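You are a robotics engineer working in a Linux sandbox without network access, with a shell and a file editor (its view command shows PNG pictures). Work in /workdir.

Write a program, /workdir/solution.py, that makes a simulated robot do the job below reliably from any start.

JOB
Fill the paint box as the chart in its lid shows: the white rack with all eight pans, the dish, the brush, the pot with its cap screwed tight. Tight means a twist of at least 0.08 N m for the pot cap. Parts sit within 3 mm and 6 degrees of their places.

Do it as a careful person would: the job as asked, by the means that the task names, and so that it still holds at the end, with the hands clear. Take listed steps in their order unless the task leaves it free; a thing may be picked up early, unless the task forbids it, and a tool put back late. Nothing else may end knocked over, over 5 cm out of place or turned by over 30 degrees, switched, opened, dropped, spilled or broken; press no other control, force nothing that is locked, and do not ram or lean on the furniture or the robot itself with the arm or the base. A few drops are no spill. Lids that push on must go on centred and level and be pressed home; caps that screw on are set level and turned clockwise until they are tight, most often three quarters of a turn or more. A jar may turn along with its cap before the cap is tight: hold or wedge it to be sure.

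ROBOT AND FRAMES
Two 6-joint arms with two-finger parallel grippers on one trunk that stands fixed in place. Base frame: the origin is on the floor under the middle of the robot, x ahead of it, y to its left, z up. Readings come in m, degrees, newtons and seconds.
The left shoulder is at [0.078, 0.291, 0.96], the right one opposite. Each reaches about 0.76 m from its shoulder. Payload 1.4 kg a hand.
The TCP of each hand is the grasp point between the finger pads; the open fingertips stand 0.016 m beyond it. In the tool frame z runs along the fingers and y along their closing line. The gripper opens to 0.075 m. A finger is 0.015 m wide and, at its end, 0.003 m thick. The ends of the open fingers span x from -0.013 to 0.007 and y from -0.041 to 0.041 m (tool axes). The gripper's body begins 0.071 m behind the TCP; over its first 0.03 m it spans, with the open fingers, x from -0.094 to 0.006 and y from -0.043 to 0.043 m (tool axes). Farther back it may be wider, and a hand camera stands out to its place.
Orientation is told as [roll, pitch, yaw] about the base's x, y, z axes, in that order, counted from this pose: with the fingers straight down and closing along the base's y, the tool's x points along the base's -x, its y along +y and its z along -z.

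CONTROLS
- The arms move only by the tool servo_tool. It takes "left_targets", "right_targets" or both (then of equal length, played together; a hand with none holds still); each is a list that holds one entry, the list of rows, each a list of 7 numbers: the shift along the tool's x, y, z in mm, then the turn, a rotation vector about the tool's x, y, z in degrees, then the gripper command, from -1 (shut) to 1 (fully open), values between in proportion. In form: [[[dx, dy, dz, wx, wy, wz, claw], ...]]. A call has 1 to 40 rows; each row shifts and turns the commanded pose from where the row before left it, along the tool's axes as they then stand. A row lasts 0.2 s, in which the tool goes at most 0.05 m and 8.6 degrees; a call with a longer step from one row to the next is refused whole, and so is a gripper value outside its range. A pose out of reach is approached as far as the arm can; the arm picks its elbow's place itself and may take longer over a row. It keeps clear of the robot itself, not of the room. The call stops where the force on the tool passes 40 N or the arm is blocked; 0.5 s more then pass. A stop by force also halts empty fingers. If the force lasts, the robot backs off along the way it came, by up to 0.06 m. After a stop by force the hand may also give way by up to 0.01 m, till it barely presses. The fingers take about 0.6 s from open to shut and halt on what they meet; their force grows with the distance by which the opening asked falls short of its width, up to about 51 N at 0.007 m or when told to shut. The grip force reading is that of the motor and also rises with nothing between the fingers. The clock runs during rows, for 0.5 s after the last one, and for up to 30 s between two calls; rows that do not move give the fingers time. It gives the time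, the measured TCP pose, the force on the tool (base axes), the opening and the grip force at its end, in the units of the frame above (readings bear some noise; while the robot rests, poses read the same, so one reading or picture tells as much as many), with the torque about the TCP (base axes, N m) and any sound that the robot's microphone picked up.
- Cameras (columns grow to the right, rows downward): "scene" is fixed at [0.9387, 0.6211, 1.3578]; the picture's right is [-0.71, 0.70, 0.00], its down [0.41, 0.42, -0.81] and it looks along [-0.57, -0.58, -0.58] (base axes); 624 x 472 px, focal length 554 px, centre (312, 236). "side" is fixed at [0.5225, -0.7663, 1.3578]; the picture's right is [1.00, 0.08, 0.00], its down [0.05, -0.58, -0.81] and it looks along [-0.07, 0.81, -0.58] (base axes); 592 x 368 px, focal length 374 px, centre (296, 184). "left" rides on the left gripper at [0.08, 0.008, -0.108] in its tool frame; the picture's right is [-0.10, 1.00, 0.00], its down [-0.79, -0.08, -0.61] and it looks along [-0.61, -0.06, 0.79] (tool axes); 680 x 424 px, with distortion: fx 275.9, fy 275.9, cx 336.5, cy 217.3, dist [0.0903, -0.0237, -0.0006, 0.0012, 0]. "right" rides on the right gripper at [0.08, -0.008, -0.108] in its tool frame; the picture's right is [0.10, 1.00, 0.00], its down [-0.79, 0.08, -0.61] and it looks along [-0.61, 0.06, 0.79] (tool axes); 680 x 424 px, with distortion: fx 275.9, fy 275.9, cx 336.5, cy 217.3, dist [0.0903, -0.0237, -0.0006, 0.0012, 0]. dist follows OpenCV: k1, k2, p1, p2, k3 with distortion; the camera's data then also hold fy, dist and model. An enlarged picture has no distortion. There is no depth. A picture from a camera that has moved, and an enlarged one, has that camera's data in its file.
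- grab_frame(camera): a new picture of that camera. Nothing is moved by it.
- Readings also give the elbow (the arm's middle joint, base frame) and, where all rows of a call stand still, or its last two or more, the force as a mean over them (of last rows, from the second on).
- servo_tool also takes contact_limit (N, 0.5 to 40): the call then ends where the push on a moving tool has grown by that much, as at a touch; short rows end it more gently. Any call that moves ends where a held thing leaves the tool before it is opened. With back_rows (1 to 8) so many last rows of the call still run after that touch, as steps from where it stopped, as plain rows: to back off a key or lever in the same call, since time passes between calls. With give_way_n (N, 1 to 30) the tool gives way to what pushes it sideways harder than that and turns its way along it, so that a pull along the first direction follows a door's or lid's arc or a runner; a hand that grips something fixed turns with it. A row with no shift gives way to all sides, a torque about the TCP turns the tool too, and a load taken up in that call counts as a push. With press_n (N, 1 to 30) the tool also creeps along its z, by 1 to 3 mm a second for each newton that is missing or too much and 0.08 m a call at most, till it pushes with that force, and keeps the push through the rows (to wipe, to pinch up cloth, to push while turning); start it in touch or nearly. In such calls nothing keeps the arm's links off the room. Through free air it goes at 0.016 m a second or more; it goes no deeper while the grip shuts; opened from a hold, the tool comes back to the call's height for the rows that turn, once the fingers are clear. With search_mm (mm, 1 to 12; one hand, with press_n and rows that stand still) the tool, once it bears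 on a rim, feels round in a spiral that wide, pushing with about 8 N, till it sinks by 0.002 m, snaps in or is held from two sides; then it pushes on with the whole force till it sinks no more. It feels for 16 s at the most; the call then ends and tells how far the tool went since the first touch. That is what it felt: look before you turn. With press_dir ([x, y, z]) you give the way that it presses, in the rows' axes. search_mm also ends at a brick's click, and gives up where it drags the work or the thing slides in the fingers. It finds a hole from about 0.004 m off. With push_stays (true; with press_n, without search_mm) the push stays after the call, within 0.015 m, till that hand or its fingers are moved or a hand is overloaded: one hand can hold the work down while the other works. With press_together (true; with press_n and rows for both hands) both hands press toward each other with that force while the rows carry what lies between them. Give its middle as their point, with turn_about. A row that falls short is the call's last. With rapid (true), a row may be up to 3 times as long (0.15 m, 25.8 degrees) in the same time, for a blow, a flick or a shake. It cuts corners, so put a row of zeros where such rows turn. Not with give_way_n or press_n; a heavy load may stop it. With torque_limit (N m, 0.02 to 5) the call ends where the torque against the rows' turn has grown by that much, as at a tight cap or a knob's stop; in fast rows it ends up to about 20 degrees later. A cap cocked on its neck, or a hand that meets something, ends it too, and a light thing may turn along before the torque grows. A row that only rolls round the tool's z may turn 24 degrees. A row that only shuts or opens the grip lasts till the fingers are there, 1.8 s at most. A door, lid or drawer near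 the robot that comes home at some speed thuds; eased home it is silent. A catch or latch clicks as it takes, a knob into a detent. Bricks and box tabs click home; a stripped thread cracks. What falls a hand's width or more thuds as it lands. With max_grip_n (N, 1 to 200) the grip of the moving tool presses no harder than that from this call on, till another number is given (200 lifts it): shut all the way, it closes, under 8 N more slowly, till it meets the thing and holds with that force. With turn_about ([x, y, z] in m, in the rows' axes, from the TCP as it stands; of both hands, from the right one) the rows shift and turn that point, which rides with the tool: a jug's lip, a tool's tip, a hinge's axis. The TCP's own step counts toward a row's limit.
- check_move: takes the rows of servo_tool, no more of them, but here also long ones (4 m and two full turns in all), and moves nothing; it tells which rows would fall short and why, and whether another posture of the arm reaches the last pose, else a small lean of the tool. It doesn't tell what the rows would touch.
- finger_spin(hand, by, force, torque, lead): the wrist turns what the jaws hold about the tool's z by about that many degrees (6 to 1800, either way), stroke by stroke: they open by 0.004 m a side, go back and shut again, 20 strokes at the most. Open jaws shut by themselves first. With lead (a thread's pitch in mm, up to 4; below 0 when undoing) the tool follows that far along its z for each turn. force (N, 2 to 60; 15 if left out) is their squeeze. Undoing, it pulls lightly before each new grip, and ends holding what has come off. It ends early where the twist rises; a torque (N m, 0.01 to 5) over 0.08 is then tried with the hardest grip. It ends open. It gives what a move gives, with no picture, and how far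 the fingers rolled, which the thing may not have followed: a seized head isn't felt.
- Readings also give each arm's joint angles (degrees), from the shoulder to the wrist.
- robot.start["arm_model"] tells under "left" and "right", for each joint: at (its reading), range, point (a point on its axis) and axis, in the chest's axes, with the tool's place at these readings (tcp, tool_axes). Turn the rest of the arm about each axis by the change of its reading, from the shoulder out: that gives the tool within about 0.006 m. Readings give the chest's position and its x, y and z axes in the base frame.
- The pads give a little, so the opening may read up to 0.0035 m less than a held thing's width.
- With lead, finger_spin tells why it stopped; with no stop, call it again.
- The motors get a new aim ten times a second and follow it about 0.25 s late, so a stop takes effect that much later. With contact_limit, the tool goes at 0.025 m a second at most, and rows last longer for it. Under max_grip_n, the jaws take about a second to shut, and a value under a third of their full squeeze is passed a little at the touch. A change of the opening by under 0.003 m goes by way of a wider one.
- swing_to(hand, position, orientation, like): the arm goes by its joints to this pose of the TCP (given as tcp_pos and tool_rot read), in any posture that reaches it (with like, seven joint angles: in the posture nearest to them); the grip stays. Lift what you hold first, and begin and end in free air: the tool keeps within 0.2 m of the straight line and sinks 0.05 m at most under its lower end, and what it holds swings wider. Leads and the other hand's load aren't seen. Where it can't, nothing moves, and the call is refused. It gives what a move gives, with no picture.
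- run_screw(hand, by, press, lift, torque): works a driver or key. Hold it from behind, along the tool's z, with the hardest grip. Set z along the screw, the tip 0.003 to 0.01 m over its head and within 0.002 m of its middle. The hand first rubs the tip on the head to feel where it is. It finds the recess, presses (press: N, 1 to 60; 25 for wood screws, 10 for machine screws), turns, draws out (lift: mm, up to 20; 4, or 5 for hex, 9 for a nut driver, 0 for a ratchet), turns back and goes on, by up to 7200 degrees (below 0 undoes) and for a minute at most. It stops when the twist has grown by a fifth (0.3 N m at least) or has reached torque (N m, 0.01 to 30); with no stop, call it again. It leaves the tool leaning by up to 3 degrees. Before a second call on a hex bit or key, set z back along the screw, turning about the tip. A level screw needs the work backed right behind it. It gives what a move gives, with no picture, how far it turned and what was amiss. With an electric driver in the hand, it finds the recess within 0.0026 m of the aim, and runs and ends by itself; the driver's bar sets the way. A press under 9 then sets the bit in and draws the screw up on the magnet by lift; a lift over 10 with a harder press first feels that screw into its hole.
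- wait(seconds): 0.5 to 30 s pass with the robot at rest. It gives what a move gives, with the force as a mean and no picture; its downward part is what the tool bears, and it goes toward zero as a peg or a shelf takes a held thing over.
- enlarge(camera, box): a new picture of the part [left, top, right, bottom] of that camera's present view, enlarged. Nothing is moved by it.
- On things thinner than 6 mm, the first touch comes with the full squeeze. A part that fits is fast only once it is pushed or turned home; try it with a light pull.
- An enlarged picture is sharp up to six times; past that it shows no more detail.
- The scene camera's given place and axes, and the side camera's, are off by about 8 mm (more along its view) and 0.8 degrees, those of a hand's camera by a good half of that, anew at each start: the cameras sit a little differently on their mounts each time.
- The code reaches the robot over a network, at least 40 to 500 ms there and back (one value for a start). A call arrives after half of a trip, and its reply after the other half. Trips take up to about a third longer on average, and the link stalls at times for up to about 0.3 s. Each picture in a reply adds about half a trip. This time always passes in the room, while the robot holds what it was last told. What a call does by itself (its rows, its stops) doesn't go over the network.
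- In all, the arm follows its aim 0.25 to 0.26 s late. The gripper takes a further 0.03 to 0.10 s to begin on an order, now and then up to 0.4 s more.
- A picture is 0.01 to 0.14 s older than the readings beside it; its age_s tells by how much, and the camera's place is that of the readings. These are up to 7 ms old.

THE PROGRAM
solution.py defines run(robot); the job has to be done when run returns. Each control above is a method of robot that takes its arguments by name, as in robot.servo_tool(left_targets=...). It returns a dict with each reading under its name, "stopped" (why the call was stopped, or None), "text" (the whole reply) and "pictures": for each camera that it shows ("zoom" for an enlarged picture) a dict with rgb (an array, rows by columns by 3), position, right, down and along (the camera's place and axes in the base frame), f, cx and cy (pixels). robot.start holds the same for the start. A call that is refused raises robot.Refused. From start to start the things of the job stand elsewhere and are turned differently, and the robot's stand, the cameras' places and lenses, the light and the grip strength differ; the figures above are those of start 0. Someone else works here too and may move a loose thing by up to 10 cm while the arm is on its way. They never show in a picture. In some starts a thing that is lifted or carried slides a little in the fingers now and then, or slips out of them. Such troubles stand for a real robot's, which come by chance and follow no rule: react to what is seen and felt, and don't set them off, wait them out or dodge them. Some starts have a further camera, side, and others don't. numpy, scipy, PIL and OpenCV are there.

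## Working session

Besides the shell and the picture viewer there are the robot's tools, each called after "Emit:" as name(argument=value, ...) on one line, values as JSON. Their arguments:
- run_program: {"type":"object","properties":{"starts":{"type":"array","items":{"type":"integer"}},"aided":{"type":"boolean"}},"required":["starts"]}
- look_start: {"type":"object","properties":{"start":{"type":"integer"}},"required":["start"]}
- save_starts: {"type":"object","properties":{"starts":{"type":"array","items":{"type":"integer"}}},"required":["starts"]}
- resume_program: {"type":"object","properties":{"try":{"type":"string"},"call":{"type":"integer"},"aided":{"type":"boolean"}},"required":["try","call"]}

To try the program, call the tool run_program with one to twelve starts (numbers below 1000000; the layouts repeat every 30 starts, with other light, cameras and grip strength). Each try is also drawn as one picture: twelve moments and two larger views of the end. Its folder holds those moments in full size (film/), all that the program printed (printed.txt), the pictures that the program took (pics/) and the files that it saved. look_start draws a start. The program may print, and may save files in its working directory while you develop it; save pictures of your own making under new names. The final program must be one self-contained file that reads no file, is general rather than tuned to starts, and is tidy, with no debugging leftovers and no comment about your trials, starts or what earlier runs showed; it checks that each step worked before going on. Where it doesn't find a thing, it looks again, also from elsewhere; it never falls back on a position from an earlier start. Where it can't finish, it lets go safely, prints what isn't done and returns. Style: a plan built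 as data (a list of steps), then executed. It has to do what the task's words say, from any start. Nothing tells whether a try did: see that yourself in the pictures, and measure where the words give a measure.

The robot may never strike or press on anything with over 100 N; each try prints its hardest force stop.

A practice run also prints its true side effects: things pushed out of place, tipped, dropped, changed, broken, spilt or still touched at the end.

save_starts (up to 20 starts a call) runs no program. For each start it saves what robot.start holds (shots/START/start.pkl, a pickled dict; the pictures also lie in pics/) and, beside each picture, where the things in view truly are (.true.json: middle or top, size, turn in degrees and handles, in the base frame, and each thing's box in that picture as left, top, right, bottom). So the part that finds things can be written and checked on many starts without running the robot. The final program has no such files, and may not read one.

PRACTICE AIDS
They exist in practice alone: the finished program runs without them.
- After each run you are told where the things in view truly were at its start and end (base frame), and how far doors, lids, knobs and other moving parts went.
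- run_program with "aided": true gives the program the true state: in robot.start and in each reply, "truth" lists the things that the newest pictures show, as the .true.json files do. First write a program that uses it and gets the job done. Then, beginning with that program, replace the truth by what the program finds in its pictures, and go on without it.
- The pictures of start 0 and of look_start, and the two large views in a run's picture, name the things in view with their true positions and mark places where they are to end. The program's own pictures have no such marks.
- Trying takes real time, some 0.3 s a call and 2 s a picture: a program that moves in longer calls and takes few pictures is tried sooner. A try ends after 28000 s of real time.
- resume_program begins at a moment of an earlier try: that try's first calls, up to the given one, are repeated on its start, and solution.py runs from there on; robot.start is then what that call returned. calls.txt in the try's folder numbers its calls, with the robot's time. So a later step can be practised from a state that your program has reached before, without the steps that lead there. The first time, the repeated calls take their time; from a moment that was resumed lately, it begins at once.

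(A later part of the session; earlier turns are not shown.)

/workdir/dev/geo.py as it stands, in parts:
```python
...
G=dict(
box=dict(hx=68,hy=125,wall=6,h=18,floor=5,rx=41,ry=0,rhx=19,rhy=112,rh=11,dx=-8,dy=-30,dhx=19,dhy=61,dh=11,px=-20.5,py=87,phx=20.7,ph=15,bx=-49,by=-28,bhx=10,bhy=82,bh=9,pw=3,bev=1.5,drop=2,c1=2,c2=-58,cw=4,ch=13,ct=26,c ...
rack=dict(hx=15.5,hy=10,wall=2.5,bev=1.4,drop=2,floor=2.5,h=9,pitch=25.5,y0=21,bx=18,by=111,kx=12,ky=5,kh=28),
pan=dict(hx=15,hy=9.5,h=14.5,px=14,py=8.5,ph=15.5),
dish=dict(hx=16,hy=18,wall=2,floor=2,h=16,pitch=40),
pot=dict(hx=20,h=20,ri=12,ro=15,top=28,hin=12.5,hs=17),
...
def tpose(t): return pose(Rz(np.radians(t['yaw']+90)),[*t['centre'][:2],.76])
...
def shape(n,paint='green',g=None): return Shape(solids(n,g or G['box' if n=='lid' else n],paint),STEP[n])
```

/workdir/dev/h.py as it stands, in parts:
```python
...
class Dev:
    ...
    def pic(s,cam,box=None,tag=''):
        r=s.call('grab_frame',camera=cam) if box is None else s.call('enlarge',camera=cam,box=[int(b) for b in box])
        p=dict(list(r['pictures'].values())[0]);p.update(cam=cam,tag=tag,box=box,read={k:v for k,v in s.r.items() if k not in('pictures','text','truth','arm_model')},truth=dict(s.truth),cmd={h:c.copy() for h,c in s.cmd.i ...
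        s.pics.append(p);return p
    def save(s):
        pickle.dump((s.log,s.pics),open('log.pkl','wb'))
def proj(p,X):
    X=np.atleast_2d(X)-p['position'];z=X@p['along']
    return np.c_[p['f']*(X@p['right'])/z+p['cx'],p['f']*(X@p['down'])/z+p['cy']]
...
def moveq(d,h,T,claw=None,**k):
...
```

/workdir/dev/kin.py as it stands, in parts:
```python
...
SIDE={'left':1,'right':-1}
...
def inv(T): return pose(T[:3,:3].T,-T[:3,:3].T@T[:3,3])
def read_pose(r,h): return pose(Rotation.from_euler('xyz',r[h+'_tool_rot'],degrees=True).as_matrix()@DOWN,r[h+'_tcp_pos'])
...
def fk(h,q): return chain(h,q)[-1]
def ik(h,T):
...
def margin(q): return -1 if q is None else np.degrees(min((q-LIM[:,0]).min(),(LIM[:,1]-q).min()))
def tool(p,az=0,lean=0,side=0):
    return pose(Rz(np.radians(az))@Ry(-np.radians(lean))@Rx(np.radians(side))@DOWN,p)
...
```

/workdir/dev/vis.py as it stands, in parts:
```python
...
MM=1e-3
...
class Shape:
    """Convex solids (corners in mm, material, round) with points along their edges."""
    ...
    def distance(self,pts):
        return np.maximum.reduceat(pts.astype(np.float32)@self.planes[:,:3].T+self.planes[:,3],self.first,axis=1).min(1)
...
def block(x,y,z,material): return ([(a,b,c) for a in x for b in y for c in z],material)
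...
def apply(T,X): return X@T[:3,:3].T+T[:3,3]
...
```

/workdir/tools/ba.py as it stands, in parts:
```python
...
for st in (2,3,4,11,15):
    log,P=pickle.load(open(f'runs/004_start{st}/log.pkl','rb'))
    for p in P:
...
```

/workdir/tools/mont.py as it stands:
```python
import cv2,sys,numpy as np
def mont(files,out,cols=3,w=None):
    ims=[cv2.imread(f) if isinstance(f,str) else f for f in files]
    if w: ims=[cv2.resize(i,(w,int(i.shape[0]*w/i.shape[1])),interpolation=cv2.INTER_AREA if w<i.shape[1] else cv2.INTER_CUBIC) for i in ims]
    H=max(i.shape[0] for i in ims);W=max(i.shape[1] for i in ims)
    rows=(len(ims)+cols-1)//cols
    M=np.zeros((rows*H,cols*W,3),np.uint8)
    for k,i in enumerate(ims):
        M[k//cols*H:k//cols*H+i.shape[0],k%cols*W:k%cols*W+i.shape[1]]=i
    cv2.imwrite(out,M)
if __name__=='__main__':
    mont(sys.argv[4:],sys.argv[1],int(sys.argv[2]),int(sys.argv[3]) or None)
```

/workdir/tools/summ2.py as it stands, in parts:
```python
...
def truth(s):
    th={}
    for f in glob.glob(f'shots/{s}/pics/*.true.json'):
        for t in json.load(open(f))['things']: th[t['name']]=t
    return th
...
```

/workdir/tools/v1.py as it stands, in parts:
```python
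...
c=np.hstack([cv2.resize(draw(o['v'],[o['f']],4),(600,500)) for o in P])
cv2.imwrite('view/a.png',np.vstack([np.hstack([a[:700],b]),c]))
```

Emit:
run_program(starts=[0])

```text
start 0: the program ran to its end; ended at 47 s after 30 calls; force stops 0; side effects: none; picture: runs/006_start0/film.png
truly, at the start (base frame, m): paint box middle [0.552, -0.029, 0.773], turned -86.0 degrees; pan rack middle [0.58, 0.307, 0.774], turned 87.0 degrees; yellow paint pan middle [0.497, 0.373, 0.768], turned 154.0 degrees; orange paint pan middle [0.437, -0.002, 0.768], turned -87.0 degrees; red paint pan middle [0.471, 0.133, 0.768], turned 168.0 degrees; pink paint pan middle [0.432, -0.1, 0.768], turned -112.0 degrees; purple paint pan middle [0.418, 0.371, 0.768], turned -148.0 degrees; blue paint pan middle [0.497, 0.262, 0.768], turned 74.0 degrees; green paint pan middle [0.415, 0.077, 0.768], turned -135.0 degrees; black paint pan middle [0.403, 0.201, 0.768], turned -32.0 degrees; mixing dish middle [0.562, -0.261, 0.768], turned -154.0 degrees; water pot middle [0.709, -0.157, 0.774], turned 75.0 degrees; paint brush middle [0.418, -0.283, 0.766], turned -97.0 degrees; pot cap middle [0.494, -0.368, 0.766], turned -114.0 degrees; paint box lid middle [0.664, -0.02, 0.836], turned to 110.0 degrees (shut 0.0, open 110.0); gold star middle [0.49, -0.44, 0.782], turned -91.0 degrees
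truly, at the end (base frame, m): paint box middle [0.552, -0.029, 0.773], turned -86.0 degrees; pan rack middle [0.58, 0.307, 0.774], turned 87.0 degrees; yellow paint pan middle [0.497, 0.373, 0.768], turned 154.0 degrees; orange paint pan middle [0.437, -0.002, 0.768], turned -87.0 degrees; red paint pan middle [0.471, 0.133, 0.768], turned 168.0 degrees; pink paint pan middle [0.432, -0.1, 0.768], turned -112.0 degrees; purple paint pan middle [0.418, 0.371, 0.768], turned -148.0 degrees; blue paint pan middle [0.497, 0.262, 0.768], turned 74.0 degrees; green paint pan middle [0.415, 0.077, 0.768], turned -135.0 degrees; black paint pan middle [0.403, 0.201, 0.768], turned -32.0 degrees; mixing dish middle [0.562, -0.261, 0.768], turned -154.0 degrees; water pot middle [0.709, -0.157, 0.774], turned 75.0 degrees; paint brush middle [0.418, -0.283, 0.766], turned -97.0 degrees; pot cap middle [0.494, -0.368, 0.766], turned -114.0 degrees; gold star middle [0.49, -0.44, 0.782], turned -91.0 degrees; turntable middle [0.61, -0.445, 0.858], turned -87.0 degrees
truly, parts that move: paint box lid turns from 0 (shut) to 110 (open) degrees: 110 at the start, 110 to 110 on the way, 110 at the end
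y [  6.0846  27.6805  93.9466  52.2376 130.4861  -9.4006]
x [ 10.679   21.7359 109.725   46.3416 130.8202 -93.3596]
x2 [ -0.1702  16.719  102.8392  49.1101 129.5344  72.5251]
```

```bash
cd /workdir; cat > tools/g1.py <<'E'
import sys,pickle,cv2; sys.path.insert(0,'dev');sys.path.insert(0,'tools')
from h import *
from mont import mont
log,P=pickle.load(open(sys.argv[1]+'/log.pkl','rb'))
out=[]
for p in [p for p in P if p['tag']=='hand'][:4]:
    T=read_pose(p['read'],'right');v=T[:3,3]-p['position'];ax=0 if abs(v@T[:3,1])>abs(v@T[:3,0]) else 1
    s=3;b,a=np.mgrid[-220*s:40*s,-130*s:130*s]/s
    L=np.zeros((*a.shape,3));L[...,ax]=a;L[...,2]=b
    u=proj(p,L.reshape(-1,3)*1e-3@T[:3,:3].T+T[:3,3]).reshape(*a.shape,2).astype(np.float32)
    im=cv2.remap(p['rgb'][:,:,::-1],u[...,0],u[...,1],cv2.INTER_CUBIC);im=(255*(im/255.)**.6).astype(np.uint8).copy()
    for x in range(-120,130,20):
        cv2.putText(im,str(x),((x+130)*s-10,12),0,.4,(0,255,255))
        for z in range(-220,40,20): cv2.circle(im,((x+130)*s,(z+220)*s),2 if x and z else 3,(255,255,0),-1);cv2.putText(im,str(z),(0,(z+220)*s+4),0,.4,(0,255,255))
    out.append(im)
mont(out,'view/a.png',2)
E
python3 tools/g1.py $(ls -d runs/* | tail -1)
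```

```text
(no output)
```

View /workdir/view/a.png

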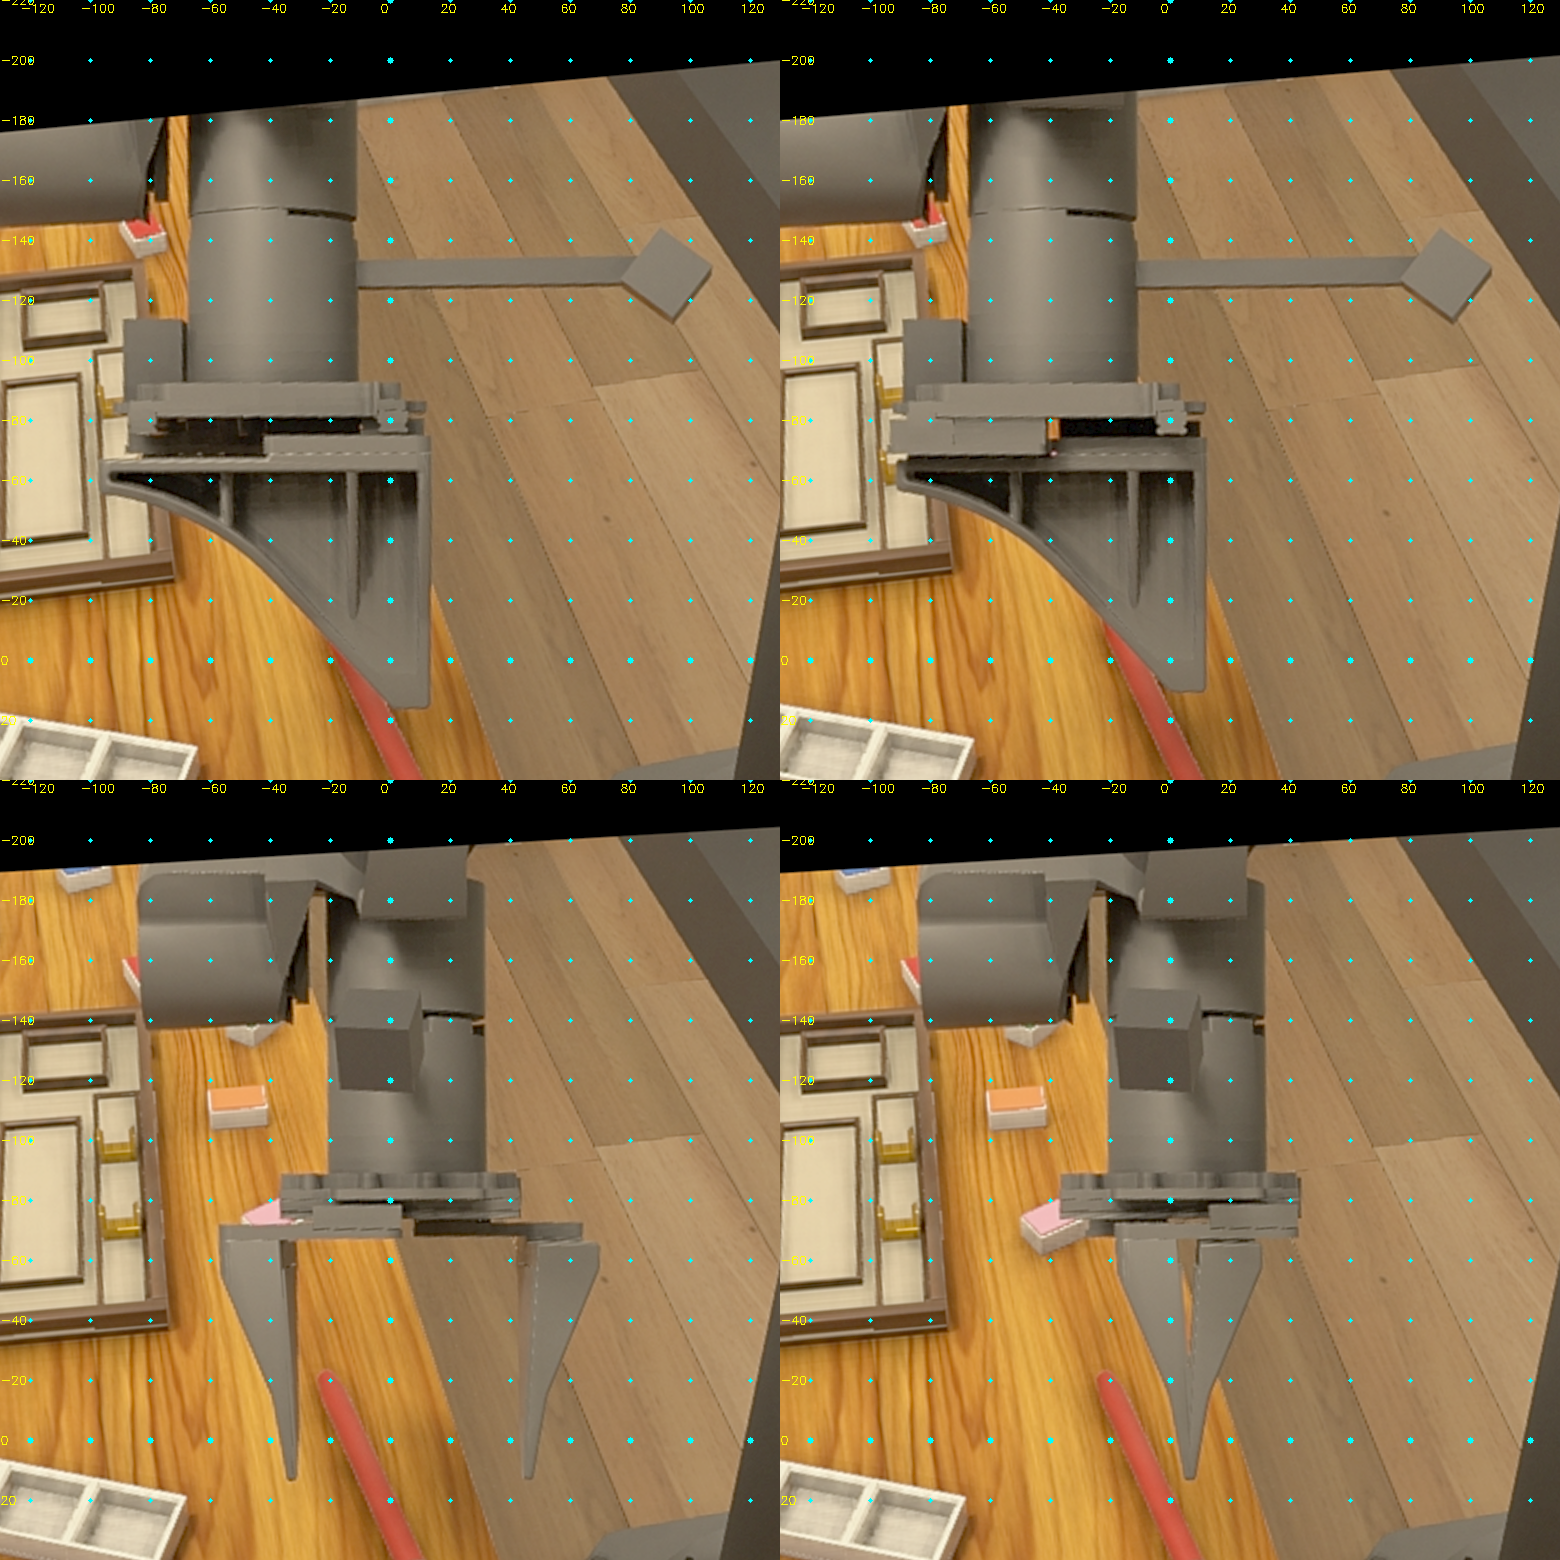

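```bash
cd /workdir; cat >> dev/geo.py <<'E'
G['finger']=dict(xf=6.5,xb=-6.5,zt=16,t0=2,t1=8,t2=15,t3=24,b1=-31,b2=-50,b3=-96,i1=0,i2=.7,i3=2,z1=-10,xf1=6.5,xf3=6.5)
def finger_solids(width,g=None):
    g=type('g',(),g or G['finger']);w=width/MM/2
    L=[(g.zt,g.xb,g.xf,0,g.t0),(g.z1,g.b1,g.xf1,g.i1,g.t1),(-30,g.b2,(g.xf1+g.xf3)/2,g.i2,g.t2),(-55,g.b3,g.xf3,g.i3,g.t3),(-70,g.b3,g.xf3,g.i3,g.t3)]
    return [([(x,s*(w+y),z) for z,x0,x1,y0,y1 in L[k:k+2] for x in(x0,x1) for y in(y0,y1)],'finger') for s in(-1,1) for k in range(4)]
BODY=[block((-94,6),(-42,42),(-87,-70),'finger')]
def hand_shape(width): return Shape(finger_solids(width)+BODY,2)
def hand_points(width):
    s=Shape(finger_solids(width)+BODY+[block((-72,-16),(-28,28),(-195,-87),'finger'),block((70,103),(-20,20),(-138,-105),'finger'),block((-134,-72),(-28,28),(-195,-138),'finger')],12)
    return s.points
E
cat > solution.py <<'E'
import sys; sys.path.insert(0,'/workdir/dev')
from h import *
from geo import *
def run(robot):
    d=Dev(robot);rng=np.random.default_rng(int(abs(robot.start['left_tcp_pos'][1])*1e4))
    B=tpose(d.truth['paint box']);lid=shape('lid');HP=hand_points(.075)
    def ok(h,T):
        if margin(ik(h,T))<4: return False
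        X=apply(T,HP)
        return X[:,2].min()>.815 and lid.distance(apply(inv(B),X)).min()>.025 and X[:,1].min()>B[1,3]-.33 and X[:,0].min()>.2
    for h,o in (('left','right'),('right','left')):
        moveq(d,o,tool((.25,.42*SIDE[o],.98),25*SIDE[o]))
        moveq(d,h,tool((B[0,3]-.1,B[1,3]+SIDE[h]*.22,.87),0,10))
        for c in (-1,-.4,.3,1):
            moveq(d,h,d.cmd[h],c,still=2);d.pic(h,[340-170,230-106,340+170,230+106],'fingers')
        n=0
        for tries in range(30000):
            p=np.array([B[0,3]+rng.uniform(-.15,.08),B[1,3]+SIDE[h]*rng.uniform(-.1,.33),rng.uniform(.835,.88)])
            T=tool(p,np.degrees(np.arctan2(p[1]-.3*SIDE[h],p[0]-.06))+rng.uniform(-85,85),rng.uniform(-10,35),rng.uniform(-8,8))
            if not ok(h,T): continue
            a,b=ik(h,d.cmd[h]),ik(h,T)
            if not all(ok(h,fk(h,a+(b-a)*t)) for t in np.linspace(.1,.9,9)): continue
            moveq(d,h,T,-1. if False else None,still=1);d.pic(h,tag='cal');n+=1
            if n==26: break
        U=d.cmd[h].copy()
        moveq(d,h,fk(h,ik(h,U)+np.radians([0,-25,10,0,0,0])))
    d.save()
E
cat > /tmp/x.py <<'E'
import sys; sys.path.insert(0,'/workdir/dev')
from geo import *
print(len(hand_points(.075)),len(hand_shape(.03).points))
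E
python3 /tmp/x.py
```

```text
520 2080
```

Emit:
run_program(starts=[3,4,11,15], aided=true)

```text
start 3: the program ran to its end; ended at 278 s after 126 calls; force stops 0; side effects: none; picture: runs/007_start3/film.png
truly, at the start (base frame, m): paint box middle [0.551, -0.056, 0.773], turned -89.0 degrees; pan rack middle [0.59, 0.209, 0.774], turned -93.0 degrees; yellow paint pan middle [0.472, 0.221, 0.768], turned -59.0 degrees; orange paint pan middle [0.432, 0.108, 0.768], turned -85.0 degrees; red paint pan middle [0.432, 0.308, 0.768], turned 147.0 degrees; pink paint pan middle [0.415, 0.04, 0.768], turned 156.0 degrees; purple paint pan middle [0.497, 0.178, 0.768], turned -80.0 degrees; blue paint pan middle [0.497, 0.268, 0.768], turned 62.0 degrees; green paint pan middle [0.516, 0.127, 0.768], turned -26.0 degrees; black paint pan middle [0.453, 0.168, 0.768], turned 14.0 degrees; mixing dish middle [0.425, -0.117, 0.768], turned -80.0 degrees; water pot middle [0.627, -0.318, 0.774], turned -4.0 degrees; paint brush middle [0.454, -0.313, 0.766], turned -118.0 degrees; pot cap middle [0.691, -0.325, 0.766], turned -81.0 degrees; paint box lid middle [0.664, -0.054, 0.836], turned to 110.0 degrees (shut 0.0, open 110.0)
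truly, at the end (base frame, m): paint box middle [0.551, -0.056, 0.773], turned -89.0 degrees; pan rack middle [0.59, 0.209, 0.774], turned -93.0 degrees; yellow paint pan middle [0.472, 0.221, 0.768], turned -59.0 degrees; orange paint pan middle [0.432, 0.108, 0.768], turned -85.0 degrees; red paint pan middle [0.432, 0.308, 0.768], turned 147.0 degrees; pink paint pan middle [0.415, 0.04, 0.768], turned 156.0 degrees; purple paint pan middle [0.497, 0.178, 0.768], turned -80.0 degrees; blue paint pan middle [0.497, 0.268, 0.768], turned 62.0 degrees; green paint pan middle [0.516, 0.127, 0.768], turned -26.0 degrees; black paint pan middle [0.453, 0.168, 0.768], turned 14.0 degrees; mixing dish middle [0.425, -0.117, 0.768], turned -80.0 degrees; water pot middle [0.627, -0.318, 0.774], turned -4.0 degrees; paint brush middle [0.454, -0.313, 0.766], turned -118.0 degrees; pot cap middle [0.691, -0.325, 0.766], turned -81.0 degrees; paint box lid middle [0.664, -0.054, 0.836], turned to 110.0 degrees (shut 0.0, open 110.0); gold star middle [0.49, -0.49, 0.782], turned -91.0 degrees
truly, parts that move: paint box lid turns from 0 (shut) to 110 (open) degrees: 110 at the start, 110 to 110 on the way, 110 at the end

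start 4: the program ran to its end; ended at 302 s after 126 calls; force stops 0; side effects: none; picture: runs/007_start4/film.png
truly, at the start (base frame, m): paint box middle [0.459, 0.016, 0.773], turned -90.0 degrees; pan rack middle [0.49, 0.301, 0.774], turned -89.0 degrees; yellow paint pan middle [0.371, 0.387, 0.768], turned 148.0 degrees; orange paint pan middle [0.324, 0.26, 0.768], turned 34.0 degrees; red paint pan middle [0.548, 0.419, 0.768], turned 0.0 degrees; pink paint pan middle [0.392, 0.19, 0.768], turned -62.0 degrees; purple paint pan middle [0.318, 0.369, 0.768], turned 27.0 degrees; blue paint pan middle [0.379, 0.323, 0.768], turned 21.0 degrees; green paint pan middle [0.385, 0.255, 0.768], turned -31.0 degrees; black paint pan middle [0.337, 0.087, 0.768], turned 15.0 degrees; mixing dish middle [0.463, -0.225, 0.768], turned 74.0 degrees; water pot middle [0.341, -0.003, 0.774], turned 76.0 degrees; paint brush middle [0.339, -0.191, 0.766], turned -96.0 degrees; pot cap middle [0.573, -0.218, 0.766], turned -65.0 degrees; paint box lid middle [0.572, 0.017, 0.836], turned to 110.0 degrees (shut 0.0, open 110.0); folded glasses middle [0.578, 0.22, 0.781], turned -86.0 degrees
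truly, at the end (base frame, m): paint box middle [0.459, 0.016, 0.773], turned -90.0 degrees; pan rack middle [0.49, 0.301, 0.774], turned -89.0 degrees; yellow paint pan middle [0.371, 0.387, 0.768], turned 148.0 degrees; orange paint pan middle [0.324, 0.26, 0.768], turned 34.0 degrees; red paint pan middle [0.548, 0.419, 0.768], turned 0.0 degrees; pink paint pan middle [0.392, 0.19, 0.768], turned -62.0 degrees; purple paint pan middle [0.318, 0.369, 0.768], turned 27.0 degrees; blue paint pan middle [0.379, 0.323, 0.768], turned 21.0 degrees; green paint pan middle [0.385, 0.255, 0.768], turned -31.0 degrees; black paint pan middle [0.337, 0.087, 0.768], turned 15.0 degrees; mixing dish middle [0.463, -0.225, 0.768], turned 74.0 degrees; water pot middle [0.341, -0.003, 0.774], turned 76.0 degrees; paint brush middle [0.339, -0.191, 0.766], turned -96.0 degrees; pot cap middle [0.573, -0.218, 0.766], turned -65.0 degrees; gold star middle [0.39, -0.39, 0.782], turned -91.0 degrees; turntable middle [0.51, -0.395, 0.858], turned -87.0 degrees
truly, parts that move: paint box lid turns from 0 (shut) to 110 (open) degrees: 110 at the start, 110 to 110 on the way, 110 at the end

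start 11: the program ran to its end; ended at 256 s after 126 calls; force stops 0; side effects: none; picture: runs/007_start11/film.png
truly, at the start (base frame, m): paint box middle [0.459, -0.141, 0.773], turned -87.0 degrees; pan rack middle [0.491, 0.144, 0.774], turned -85.0 degrees; yellow paint pan middle [0.333, -0.104, 0.768], turned 61.0 degrees; orange paint pan middle [0.413, 0.197, 0.768], turned -114.0 degrees; red paint pan middle [0.322, -0.043, 0.768], turned -162.0 degrees; pink paint pan middle [0.347, 0.254, 0.768], turned 1.0 degrees; purple paint pan middle [0.31, 0.036, 0.768], turned 18.0 degrees; blue paint pan middle [0.356, 0.204, 0.768], turned -179.0 degrees; green paint pan middle [0.377, 0.034, 0.768], turned -21.0 degrees; black paint pan middle [0.405, 0.103, 0.768], turned 99.0 degrees; mixing dish middle [0.494, -0.365, 0.768], turned -80.0 degrees; water pot middle [0.416, -0.36, 0.774], turned 38.0 degrees; paint brush middle [0.341, -0.321, 0.766], turned -104.0 degrees; pot cap middle [0.568, -0.368, 0.766], turned 158.0 degrees; paint box lid middle [0.572, -0.136, 0.836], turned to 110.0 degrees (shut 0.0, open 110.0); folded glasses middle [0.578, 0.07, 0.781], turned -86.0 degrees
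truly, at the end (base frame, m): paint box middle [0.459, -0.141, 0.773], turned -87.0 degrees; pan rack middle [0.491, 0.144, 0.774], turned -85.0 degrees; yellow paint pan middle [0.333, -0.104, 0.768], turned 61.0 degrees; orange paint pan middle [0.413, 0.197, 0.768], turned -114.0 degrees; red paint pan middle [0.322, -0.043, 0.768], turned -162.0 degrees; pink paint pan middle [0.347, 0.254, 0.768], turned 1.0 degrees; purple paint pan middle [0.31, 0.036, 0.768], turned 18.0 degrees; blue paint pan middle [0.356, 0.204, 0.768], turned -179.0 degrees; green paint pan middle [0.377, 0.034, 0.768], turned -21.0 degrees; black paint pan middle [0.405, 0.103, 0.768], turned 99.0 degrees; mixing dish middle [0.494, -0.365, 0.768], turned -80.0 degrees; water pot middle [0.416, -0.36, 0.774], turned 38.0 degrees; paint brush middle [0.341, -0.321, 0.766], turned -104.0 degrees; pot cap middle [0.568, -0.368, 0.766], turned 158.0 degrees; gold star middle [0.39, -0.54, 0.782], turned -91.0 degrees; turntable middle [0.51, -0.545, 0.858], turned -87.0 degrees
truly, parts that move: paint box lid turns from 0 (shut) to 110 (open) degrees: 110 at the start, 110 to 110 on the way, 110 at the end

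start 15: the program ran to its end; ended at 278 s after 126 calls; force stops 0; side effects: none; picture: runs/007_start15/film.png
truly, at the start (base frame, m): paint box middle [0.499, -0.007, 0.773], turned -88.0 degrees; pan rack middle [0.551, 0.297, 0.774], turned -82.0 degrees; yellow paint pan middle [0.439, 0.215, 0.768], turned -99.0 degrees; orange paint pan middle [0.476, 0.162, 0.768], turned -137.0 degrees; red paint pan middle [0.38, 0.041, 0.768], turned -141.0 degrees; pink paint pan middle [0.375, 0.208, 0.768], turned 31.0 degrees; purple paint pan middle [0.474, 0.284, 0.768], turned 0.0 degrees; blue paint pan middle [0.358, 0.361, 0.768], turned 94.0 degrees; green paint pan middle [0.358, 0.157, 0.768], turned -57.0 degrees; black paint pan middle [0.379, -0.012, 0.768], turned -81.0 degrees; mixing dish middle [0.657, -0.303, 0.768], turned 127.0 degrees; water pot middle [0.361, -0.183, 0.774], turned -97.0 degrees; paint brush middle [0.482, -0.239, 0.766], turned -111.0 degrees; pot cap middle [0.378, -0.106, 0.766], turned -154.0 degrees; paint box lid middle [0.612, -0.002, 0.836], turned to 110.0 degrees (shut 0.0, open 110.0); folded glasses middle [0.628, 0.17, 0.781], turned -86.0 degrees
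truly, at the end (base frame, m): paint box middle [0.499, -0.007, 0.773], turned -88.0 degrees; pan rack middle [0.551, 0.297, 0.774], turned -82.0 degrees; yellow paint pan middle [0.439, 0.215, 0.768], turned -99.0 degrees; orange paint pan middle [0.476, 0.162, 0.768], turned -137.0 degrees; red paint pan middle [0.38, 0.041, 0.768], turned -141.0 degrees; pink paint pan middle [0.375, 0.208, 0.768], turned 31.0 degrees; purple paint pan middle [0.474, 0.284, 0.768], turned 0.0 degrees; blue paint pan middle [0.358, 0.361, 0.768], turned 94.0 degrees; green paint pan middle [0.358, 0.157, 0.768], turned -57.0 degrees; black paint pan middle [0.379, -0.012, 0.768], turned -81.0 degrees; mixing dish middle [0.657, -0.303, 0.768], turned 127.0 degrees; water pot middle [0.361, -0.183, 0.774], turned -97.0 degrees; paint brush middle [0.482, -0.239, 0.766], turned -111.0 degrees; pot cap middle [0.378, -0.106, 0.766], turned -154.0 degrees; gold star middle [0.44, -0.44, 0.782], turned -91.0 degrees; paint box lid middle [0.612, -0.002, 0.836], turned to 110.0 degrees (shut 0.0, open 110.0)
truly, parts that move: paint box lid turns from 0 (shut) to 110 (open) degrees: 110 at the start, 110 to 110 on the way, 110 at the end
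```

```bash
cd /workdir; ls dev tools runs; cat dev/kin.py dev/h.py
```

```text
dev:
G.json
__pycache__
geo.py
h.py
kin.py
vis.py

runs:
002_start3
003_start3
004_start11
004_start15
004_start2
004_start3
004_start4
005_start4
006_start0
007_start11
007_start15
007_start3
007_start4

tools:
ba.py
f1.py
g1.py
j1.py
j2.py
k1.py
mont.py
rect.py
summ.py
summ2.py
tags.py
v1.py
import numpy as np
from scipy.spatial.transform import Rotation
np.set_printoptions(precision=4,suppress=True,linewidth=170)
DOWN=np.diag([-1.,1,-1])
SIDE={'left':1,'right':-1}
LIM=np.radians([[-148,173],[-88,118],[2,175],[-88,88],[2,178],[-118,118]])
def rv(v): return Rotation.from_rotvec(v).as_matrix()
def lg(R): return Rotation.from_matrix(R).as_rotvec()
def Rx(a): c,s=np.cos(a),np.sin(a); return np.array([[1,0,0],[0,c,-s],[0,s,c]])
def Ry(a): c,s=np.cos(a),np.sin(a); return np.array([[c,0,s],[0,1,0],[-s,0,c]])
def Rz(a): c,s=np.cos(a),np.sin(a); return np.array([[c,-s,0],[s,c,0],[0,0,1]])
def pose(R=None,p=(0,0,0)):
    T=np.eye(4)
    if R is not None: T[:3,:3]=R
    T[:3,3]=p
    return T
def inv(T): return pose(T[:3,:3].T,-T[:3,:3].T@T[:3,3])
def read_pose(r,h): return pose(Rotation.from_euler('xyz',r[h+'_tool_rot'],degrees=True).as_matrix()@DOWN,r[h+'_tcp_pos'])
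def read_q(r,h): return np.radians(np.delete(r[h+'_joint angles'],2))
def chain(h,q):
    s=SIDE[h]
    F=[pose(Rz(-s*q[0]),(0.06,0.3*s,0.96))]
    F.append(F[-1]@pose(Ry(q[1]),(0.02,0,0)))
    F.append(F[-1]@pose(Ry(q[2]-np.pi/2),(0,0,0.264)))
    F.append(F[-1]@pose(Ry(q[3]),(0.245,0,0.06)))
    F.append(F[-1]@pose(Rz(s*(q[4]-np.pi/2)),(0.074,0,0)))
    F.append(F[-1]@pose(Rx(-s*q[5])))
    F.append(F[-1]@pose(Ry(np.pi/2),(0.1663,0,-0.044)))
    return F
def fk(h,q): return chain(h,q)[-1]
def ik(h,T):
    s=SIDE[h]
    R=T[:3,:3]@Ry(-np.pi/2)
    c=T[:3,3]-R@[0.1663,0,-0.044]-[0.06,0.3*s,0.96]
    az=np.arctan2(c[1],c[0])
    R=Rz(-az)@R
    x=R[:,0]
    yaw=np.arcsin(np.clip(x[1],-1,1)); pitch=np.arctan2(-x[2],x[0])
    M=Rz(-yaw)@Ry(-pitch)@R
    roll=np.arctan2(M[2,1],M[1,1])
    u=np.hypot(c[0],c[1])-0.02-0.074*np.cos(pitch); w=c[2]+0.074*np.sin(pitch)
    l1,l2,b=0.264,np.hypot(.245,.06),np.arctan2(.245,.06)
    ce=(u*u+w*w-l1*l1-l2*l2)/(2*l1*l2)
    if abs(ce)>1: return None
    e=np.arccos(ce)
    q2=np.arctan2(u,w)-np.arctan2(l2*np.sin(e),l1+l2*np.cos(e))
    q3=e-b+np.pi/2
    return np.array([-s*az,q2,q3,pitch-q2-q3+np.pi/2,np.pi/2+s*yaw,-s*roll])
def margin(q): return -1 if q is None else np.degrees(min((q-LIM[:,0]).min(),(LIM[:,1]-q).min()))
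def tool(p,az=0,lean=0,side=0):
    return pose(Rz(np.radians(az))@Ry(-np.radians(lean))@Rx(np.radians(side))@DOWN,p)
if __name__=='__main__':
    import pickle
    for s in range(6):
        d=pickle.load(open(f'/workdir/shots/{s}/start.pkl','rb'))
        for h in SIDE:
            T=read_pose(d,h);q=read_q(d,h);E=inv(T)@fk(h,q)
            print(h,E[:3,3]*1e3,np.degrees(lg(E[:3,:3])),np.degrees(ik(h,T)-q))
    for az in (0,45,90,110):
      print('az',az,[ (lean,round(max([x for x in np.arange(.3,.9,.005) if margin(ik('right',tool((x,-.3,.775),az,lean)))>2] or [0]),3)) for lean in (0,10,20,30,40,50)])
    for side in (-10,-20,-30,-40,-50,-60):
      print('side',side,[ (az,round(max([x for x in np.arange(.3,.9,.005) if margin(ik('right',tool((x,-.3,.775),az,0,side)))>2] or [0]),3)) for az in (90,110)])
import sys,pickle,time
from kin import *
class Dev:
    def __init__(s,robot):
        s.robot=robot; s.r=robot.start; s.log=[]; s.pics=[]
        s.cmd={h:read_pose(s.r,h) for h in SIDE}; s.claw={h:1. for h in SIDE}
        s.truth={t['name']:t for t in robot.start.get('truth',[])}
    def call(s,name,**k):
        r=getattr(s.robot,name)(**k)
        if 'left_tcp_pos' in r: s.r=r
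        for t in r.get('truth',[]): s.truth[t['name']]=t
        s.log.append((name,k,{a:b for a,b in r.items() if a not in('pictures','text')},{h:c.copy() for h,c in s.cmd.items()}))
        return r
    def rows(s,A,B,claw,step=.03,ang=6):
        D=inv(A)@B; w=lg(D[:3,:3])
        n=max(1,int(np.ceil(max(np.linalg.norm(D[:3,3])/step,np.degrees(np.linalg.norm(w))/ang))))
        out=[];P=A
        for i in range(1,n+1):
            Q=A@pose(rv(w*i/n),D[:3,3]*i/n);d=inv(P)@Q;P=Q
            out.append([*map(float,d[:3,3]*1e3),*map(float,np.degrees(lg(d[:3,:3]))),float(claw)])
        return out
    def go(s,h,Ts,claw=None,step=.03,ang=6,still=0,**k):
        if claw is not None: s.claw[h]=claw
        if not isinstance(Ts,list): Ts=[Ts]
        rows=[];A=s.cmd[h]
        for T in Ts: rows+=s.rows(A,T,s.claw[h],step,ang);A=T
        rows+=[[0,0,0,0,0,0,float(s.claw[h])]]*still
        s.cmd[h]=A.copy()
        for i in range(0,len(rows),40):
            r=s.call('servo_tool',**{h+'_targets':[rows[i:i+40]]},**k)
            if r['stopped']: print('STOP',r['stopped']);break
        return r
    def now(s,h): return read_pose(s.r,h)
    def err(s,h,T=None):
        T=s.cmd[h] if T is None else T;N=s.now(h)
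        return np.r_[(N[:3,3]-T[:3,3])*1e3,np.degrees(lg(N[:3,:3]@T[:3,:3].T))]
    def show(s,h,tag='',T=None):
        print(tag,'t',s.r['clock'],'err',s.err(h,T).round(1),'q',np.delete(s.r[h+'_joint angles'],2),'F',s.r[h+'_wrist_force'],'w',s.r[h+'_width'],s.r[h+'_grip_force'])
    def pic(s,cam,box=None,tag=''):
        r=s.call('grab_frame',camera=cam) if box is None else s.call('enlarge',camera=cam,box=[int(b) for b in box])
        p=dict(list(r['pictures'].values())[0]);p.update(cam=cam,tag=tag,box=box,read={k:v for k,v in s.r.items() if k not in('pictures','text','truth','arm_model')},truth=dict(s.truth),cmd={h:c.copy() for h,c in s.cmd.items()})
        s.pics.append(p);return p
    def save(s):
        pickle.dump((s.log,s.pics),open('log.pkl','wb'))
def proj(p,X):
    X=np.atleast_2d(X)-p['position'];z=X@p['along']
    return np.c_[p['f']*(X@p['right'])/z+p['cx'],p['f']*(X@p['down'])/z+p['cy']]
def boxfor(p,t,pad=.012,asp=None):
    s=np.array(t['size'])/2+pad
    C=np.array([[a,b,c] for a in(-1,1) for b in(-1,1) for c in(-1,1)])*s@Rz(np.radians(t['yaw'])).T+t['centre']
    u=proj(p,C);lo,hi=u.min(0),u.max(0);H,W=p['rgb'].shape[:2]
    c=(lo+hi)/2;k=max((hi-lo)[0]/W,(hi-lo)[1]/H,1/6);k=min(k,1);e=np.array([W,H])*k/2
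    c=np.clip(c,e,[W,H]-e)
    return [*(c-e),*(c+e)]
def moveq(d,h,T,claw=None,**k):
    a,b=ik(h,d.cmd[h]),ik(h,T)
    assert margin(b)>1,(h,T)
    n=max(1,int(np.ceil(np.abs(b-a).max()/np.radians(4))))
    r=d.go(h,[fk(h,a+(b-a)*i/n) for i in range(1,n+1)],claw,step=.045,ang=8,**k)
    for key in r:
        if 'reach' in key or 'short' in key: print(key,r[key]); d.cmd[h]=d.now(h)
    return r
```

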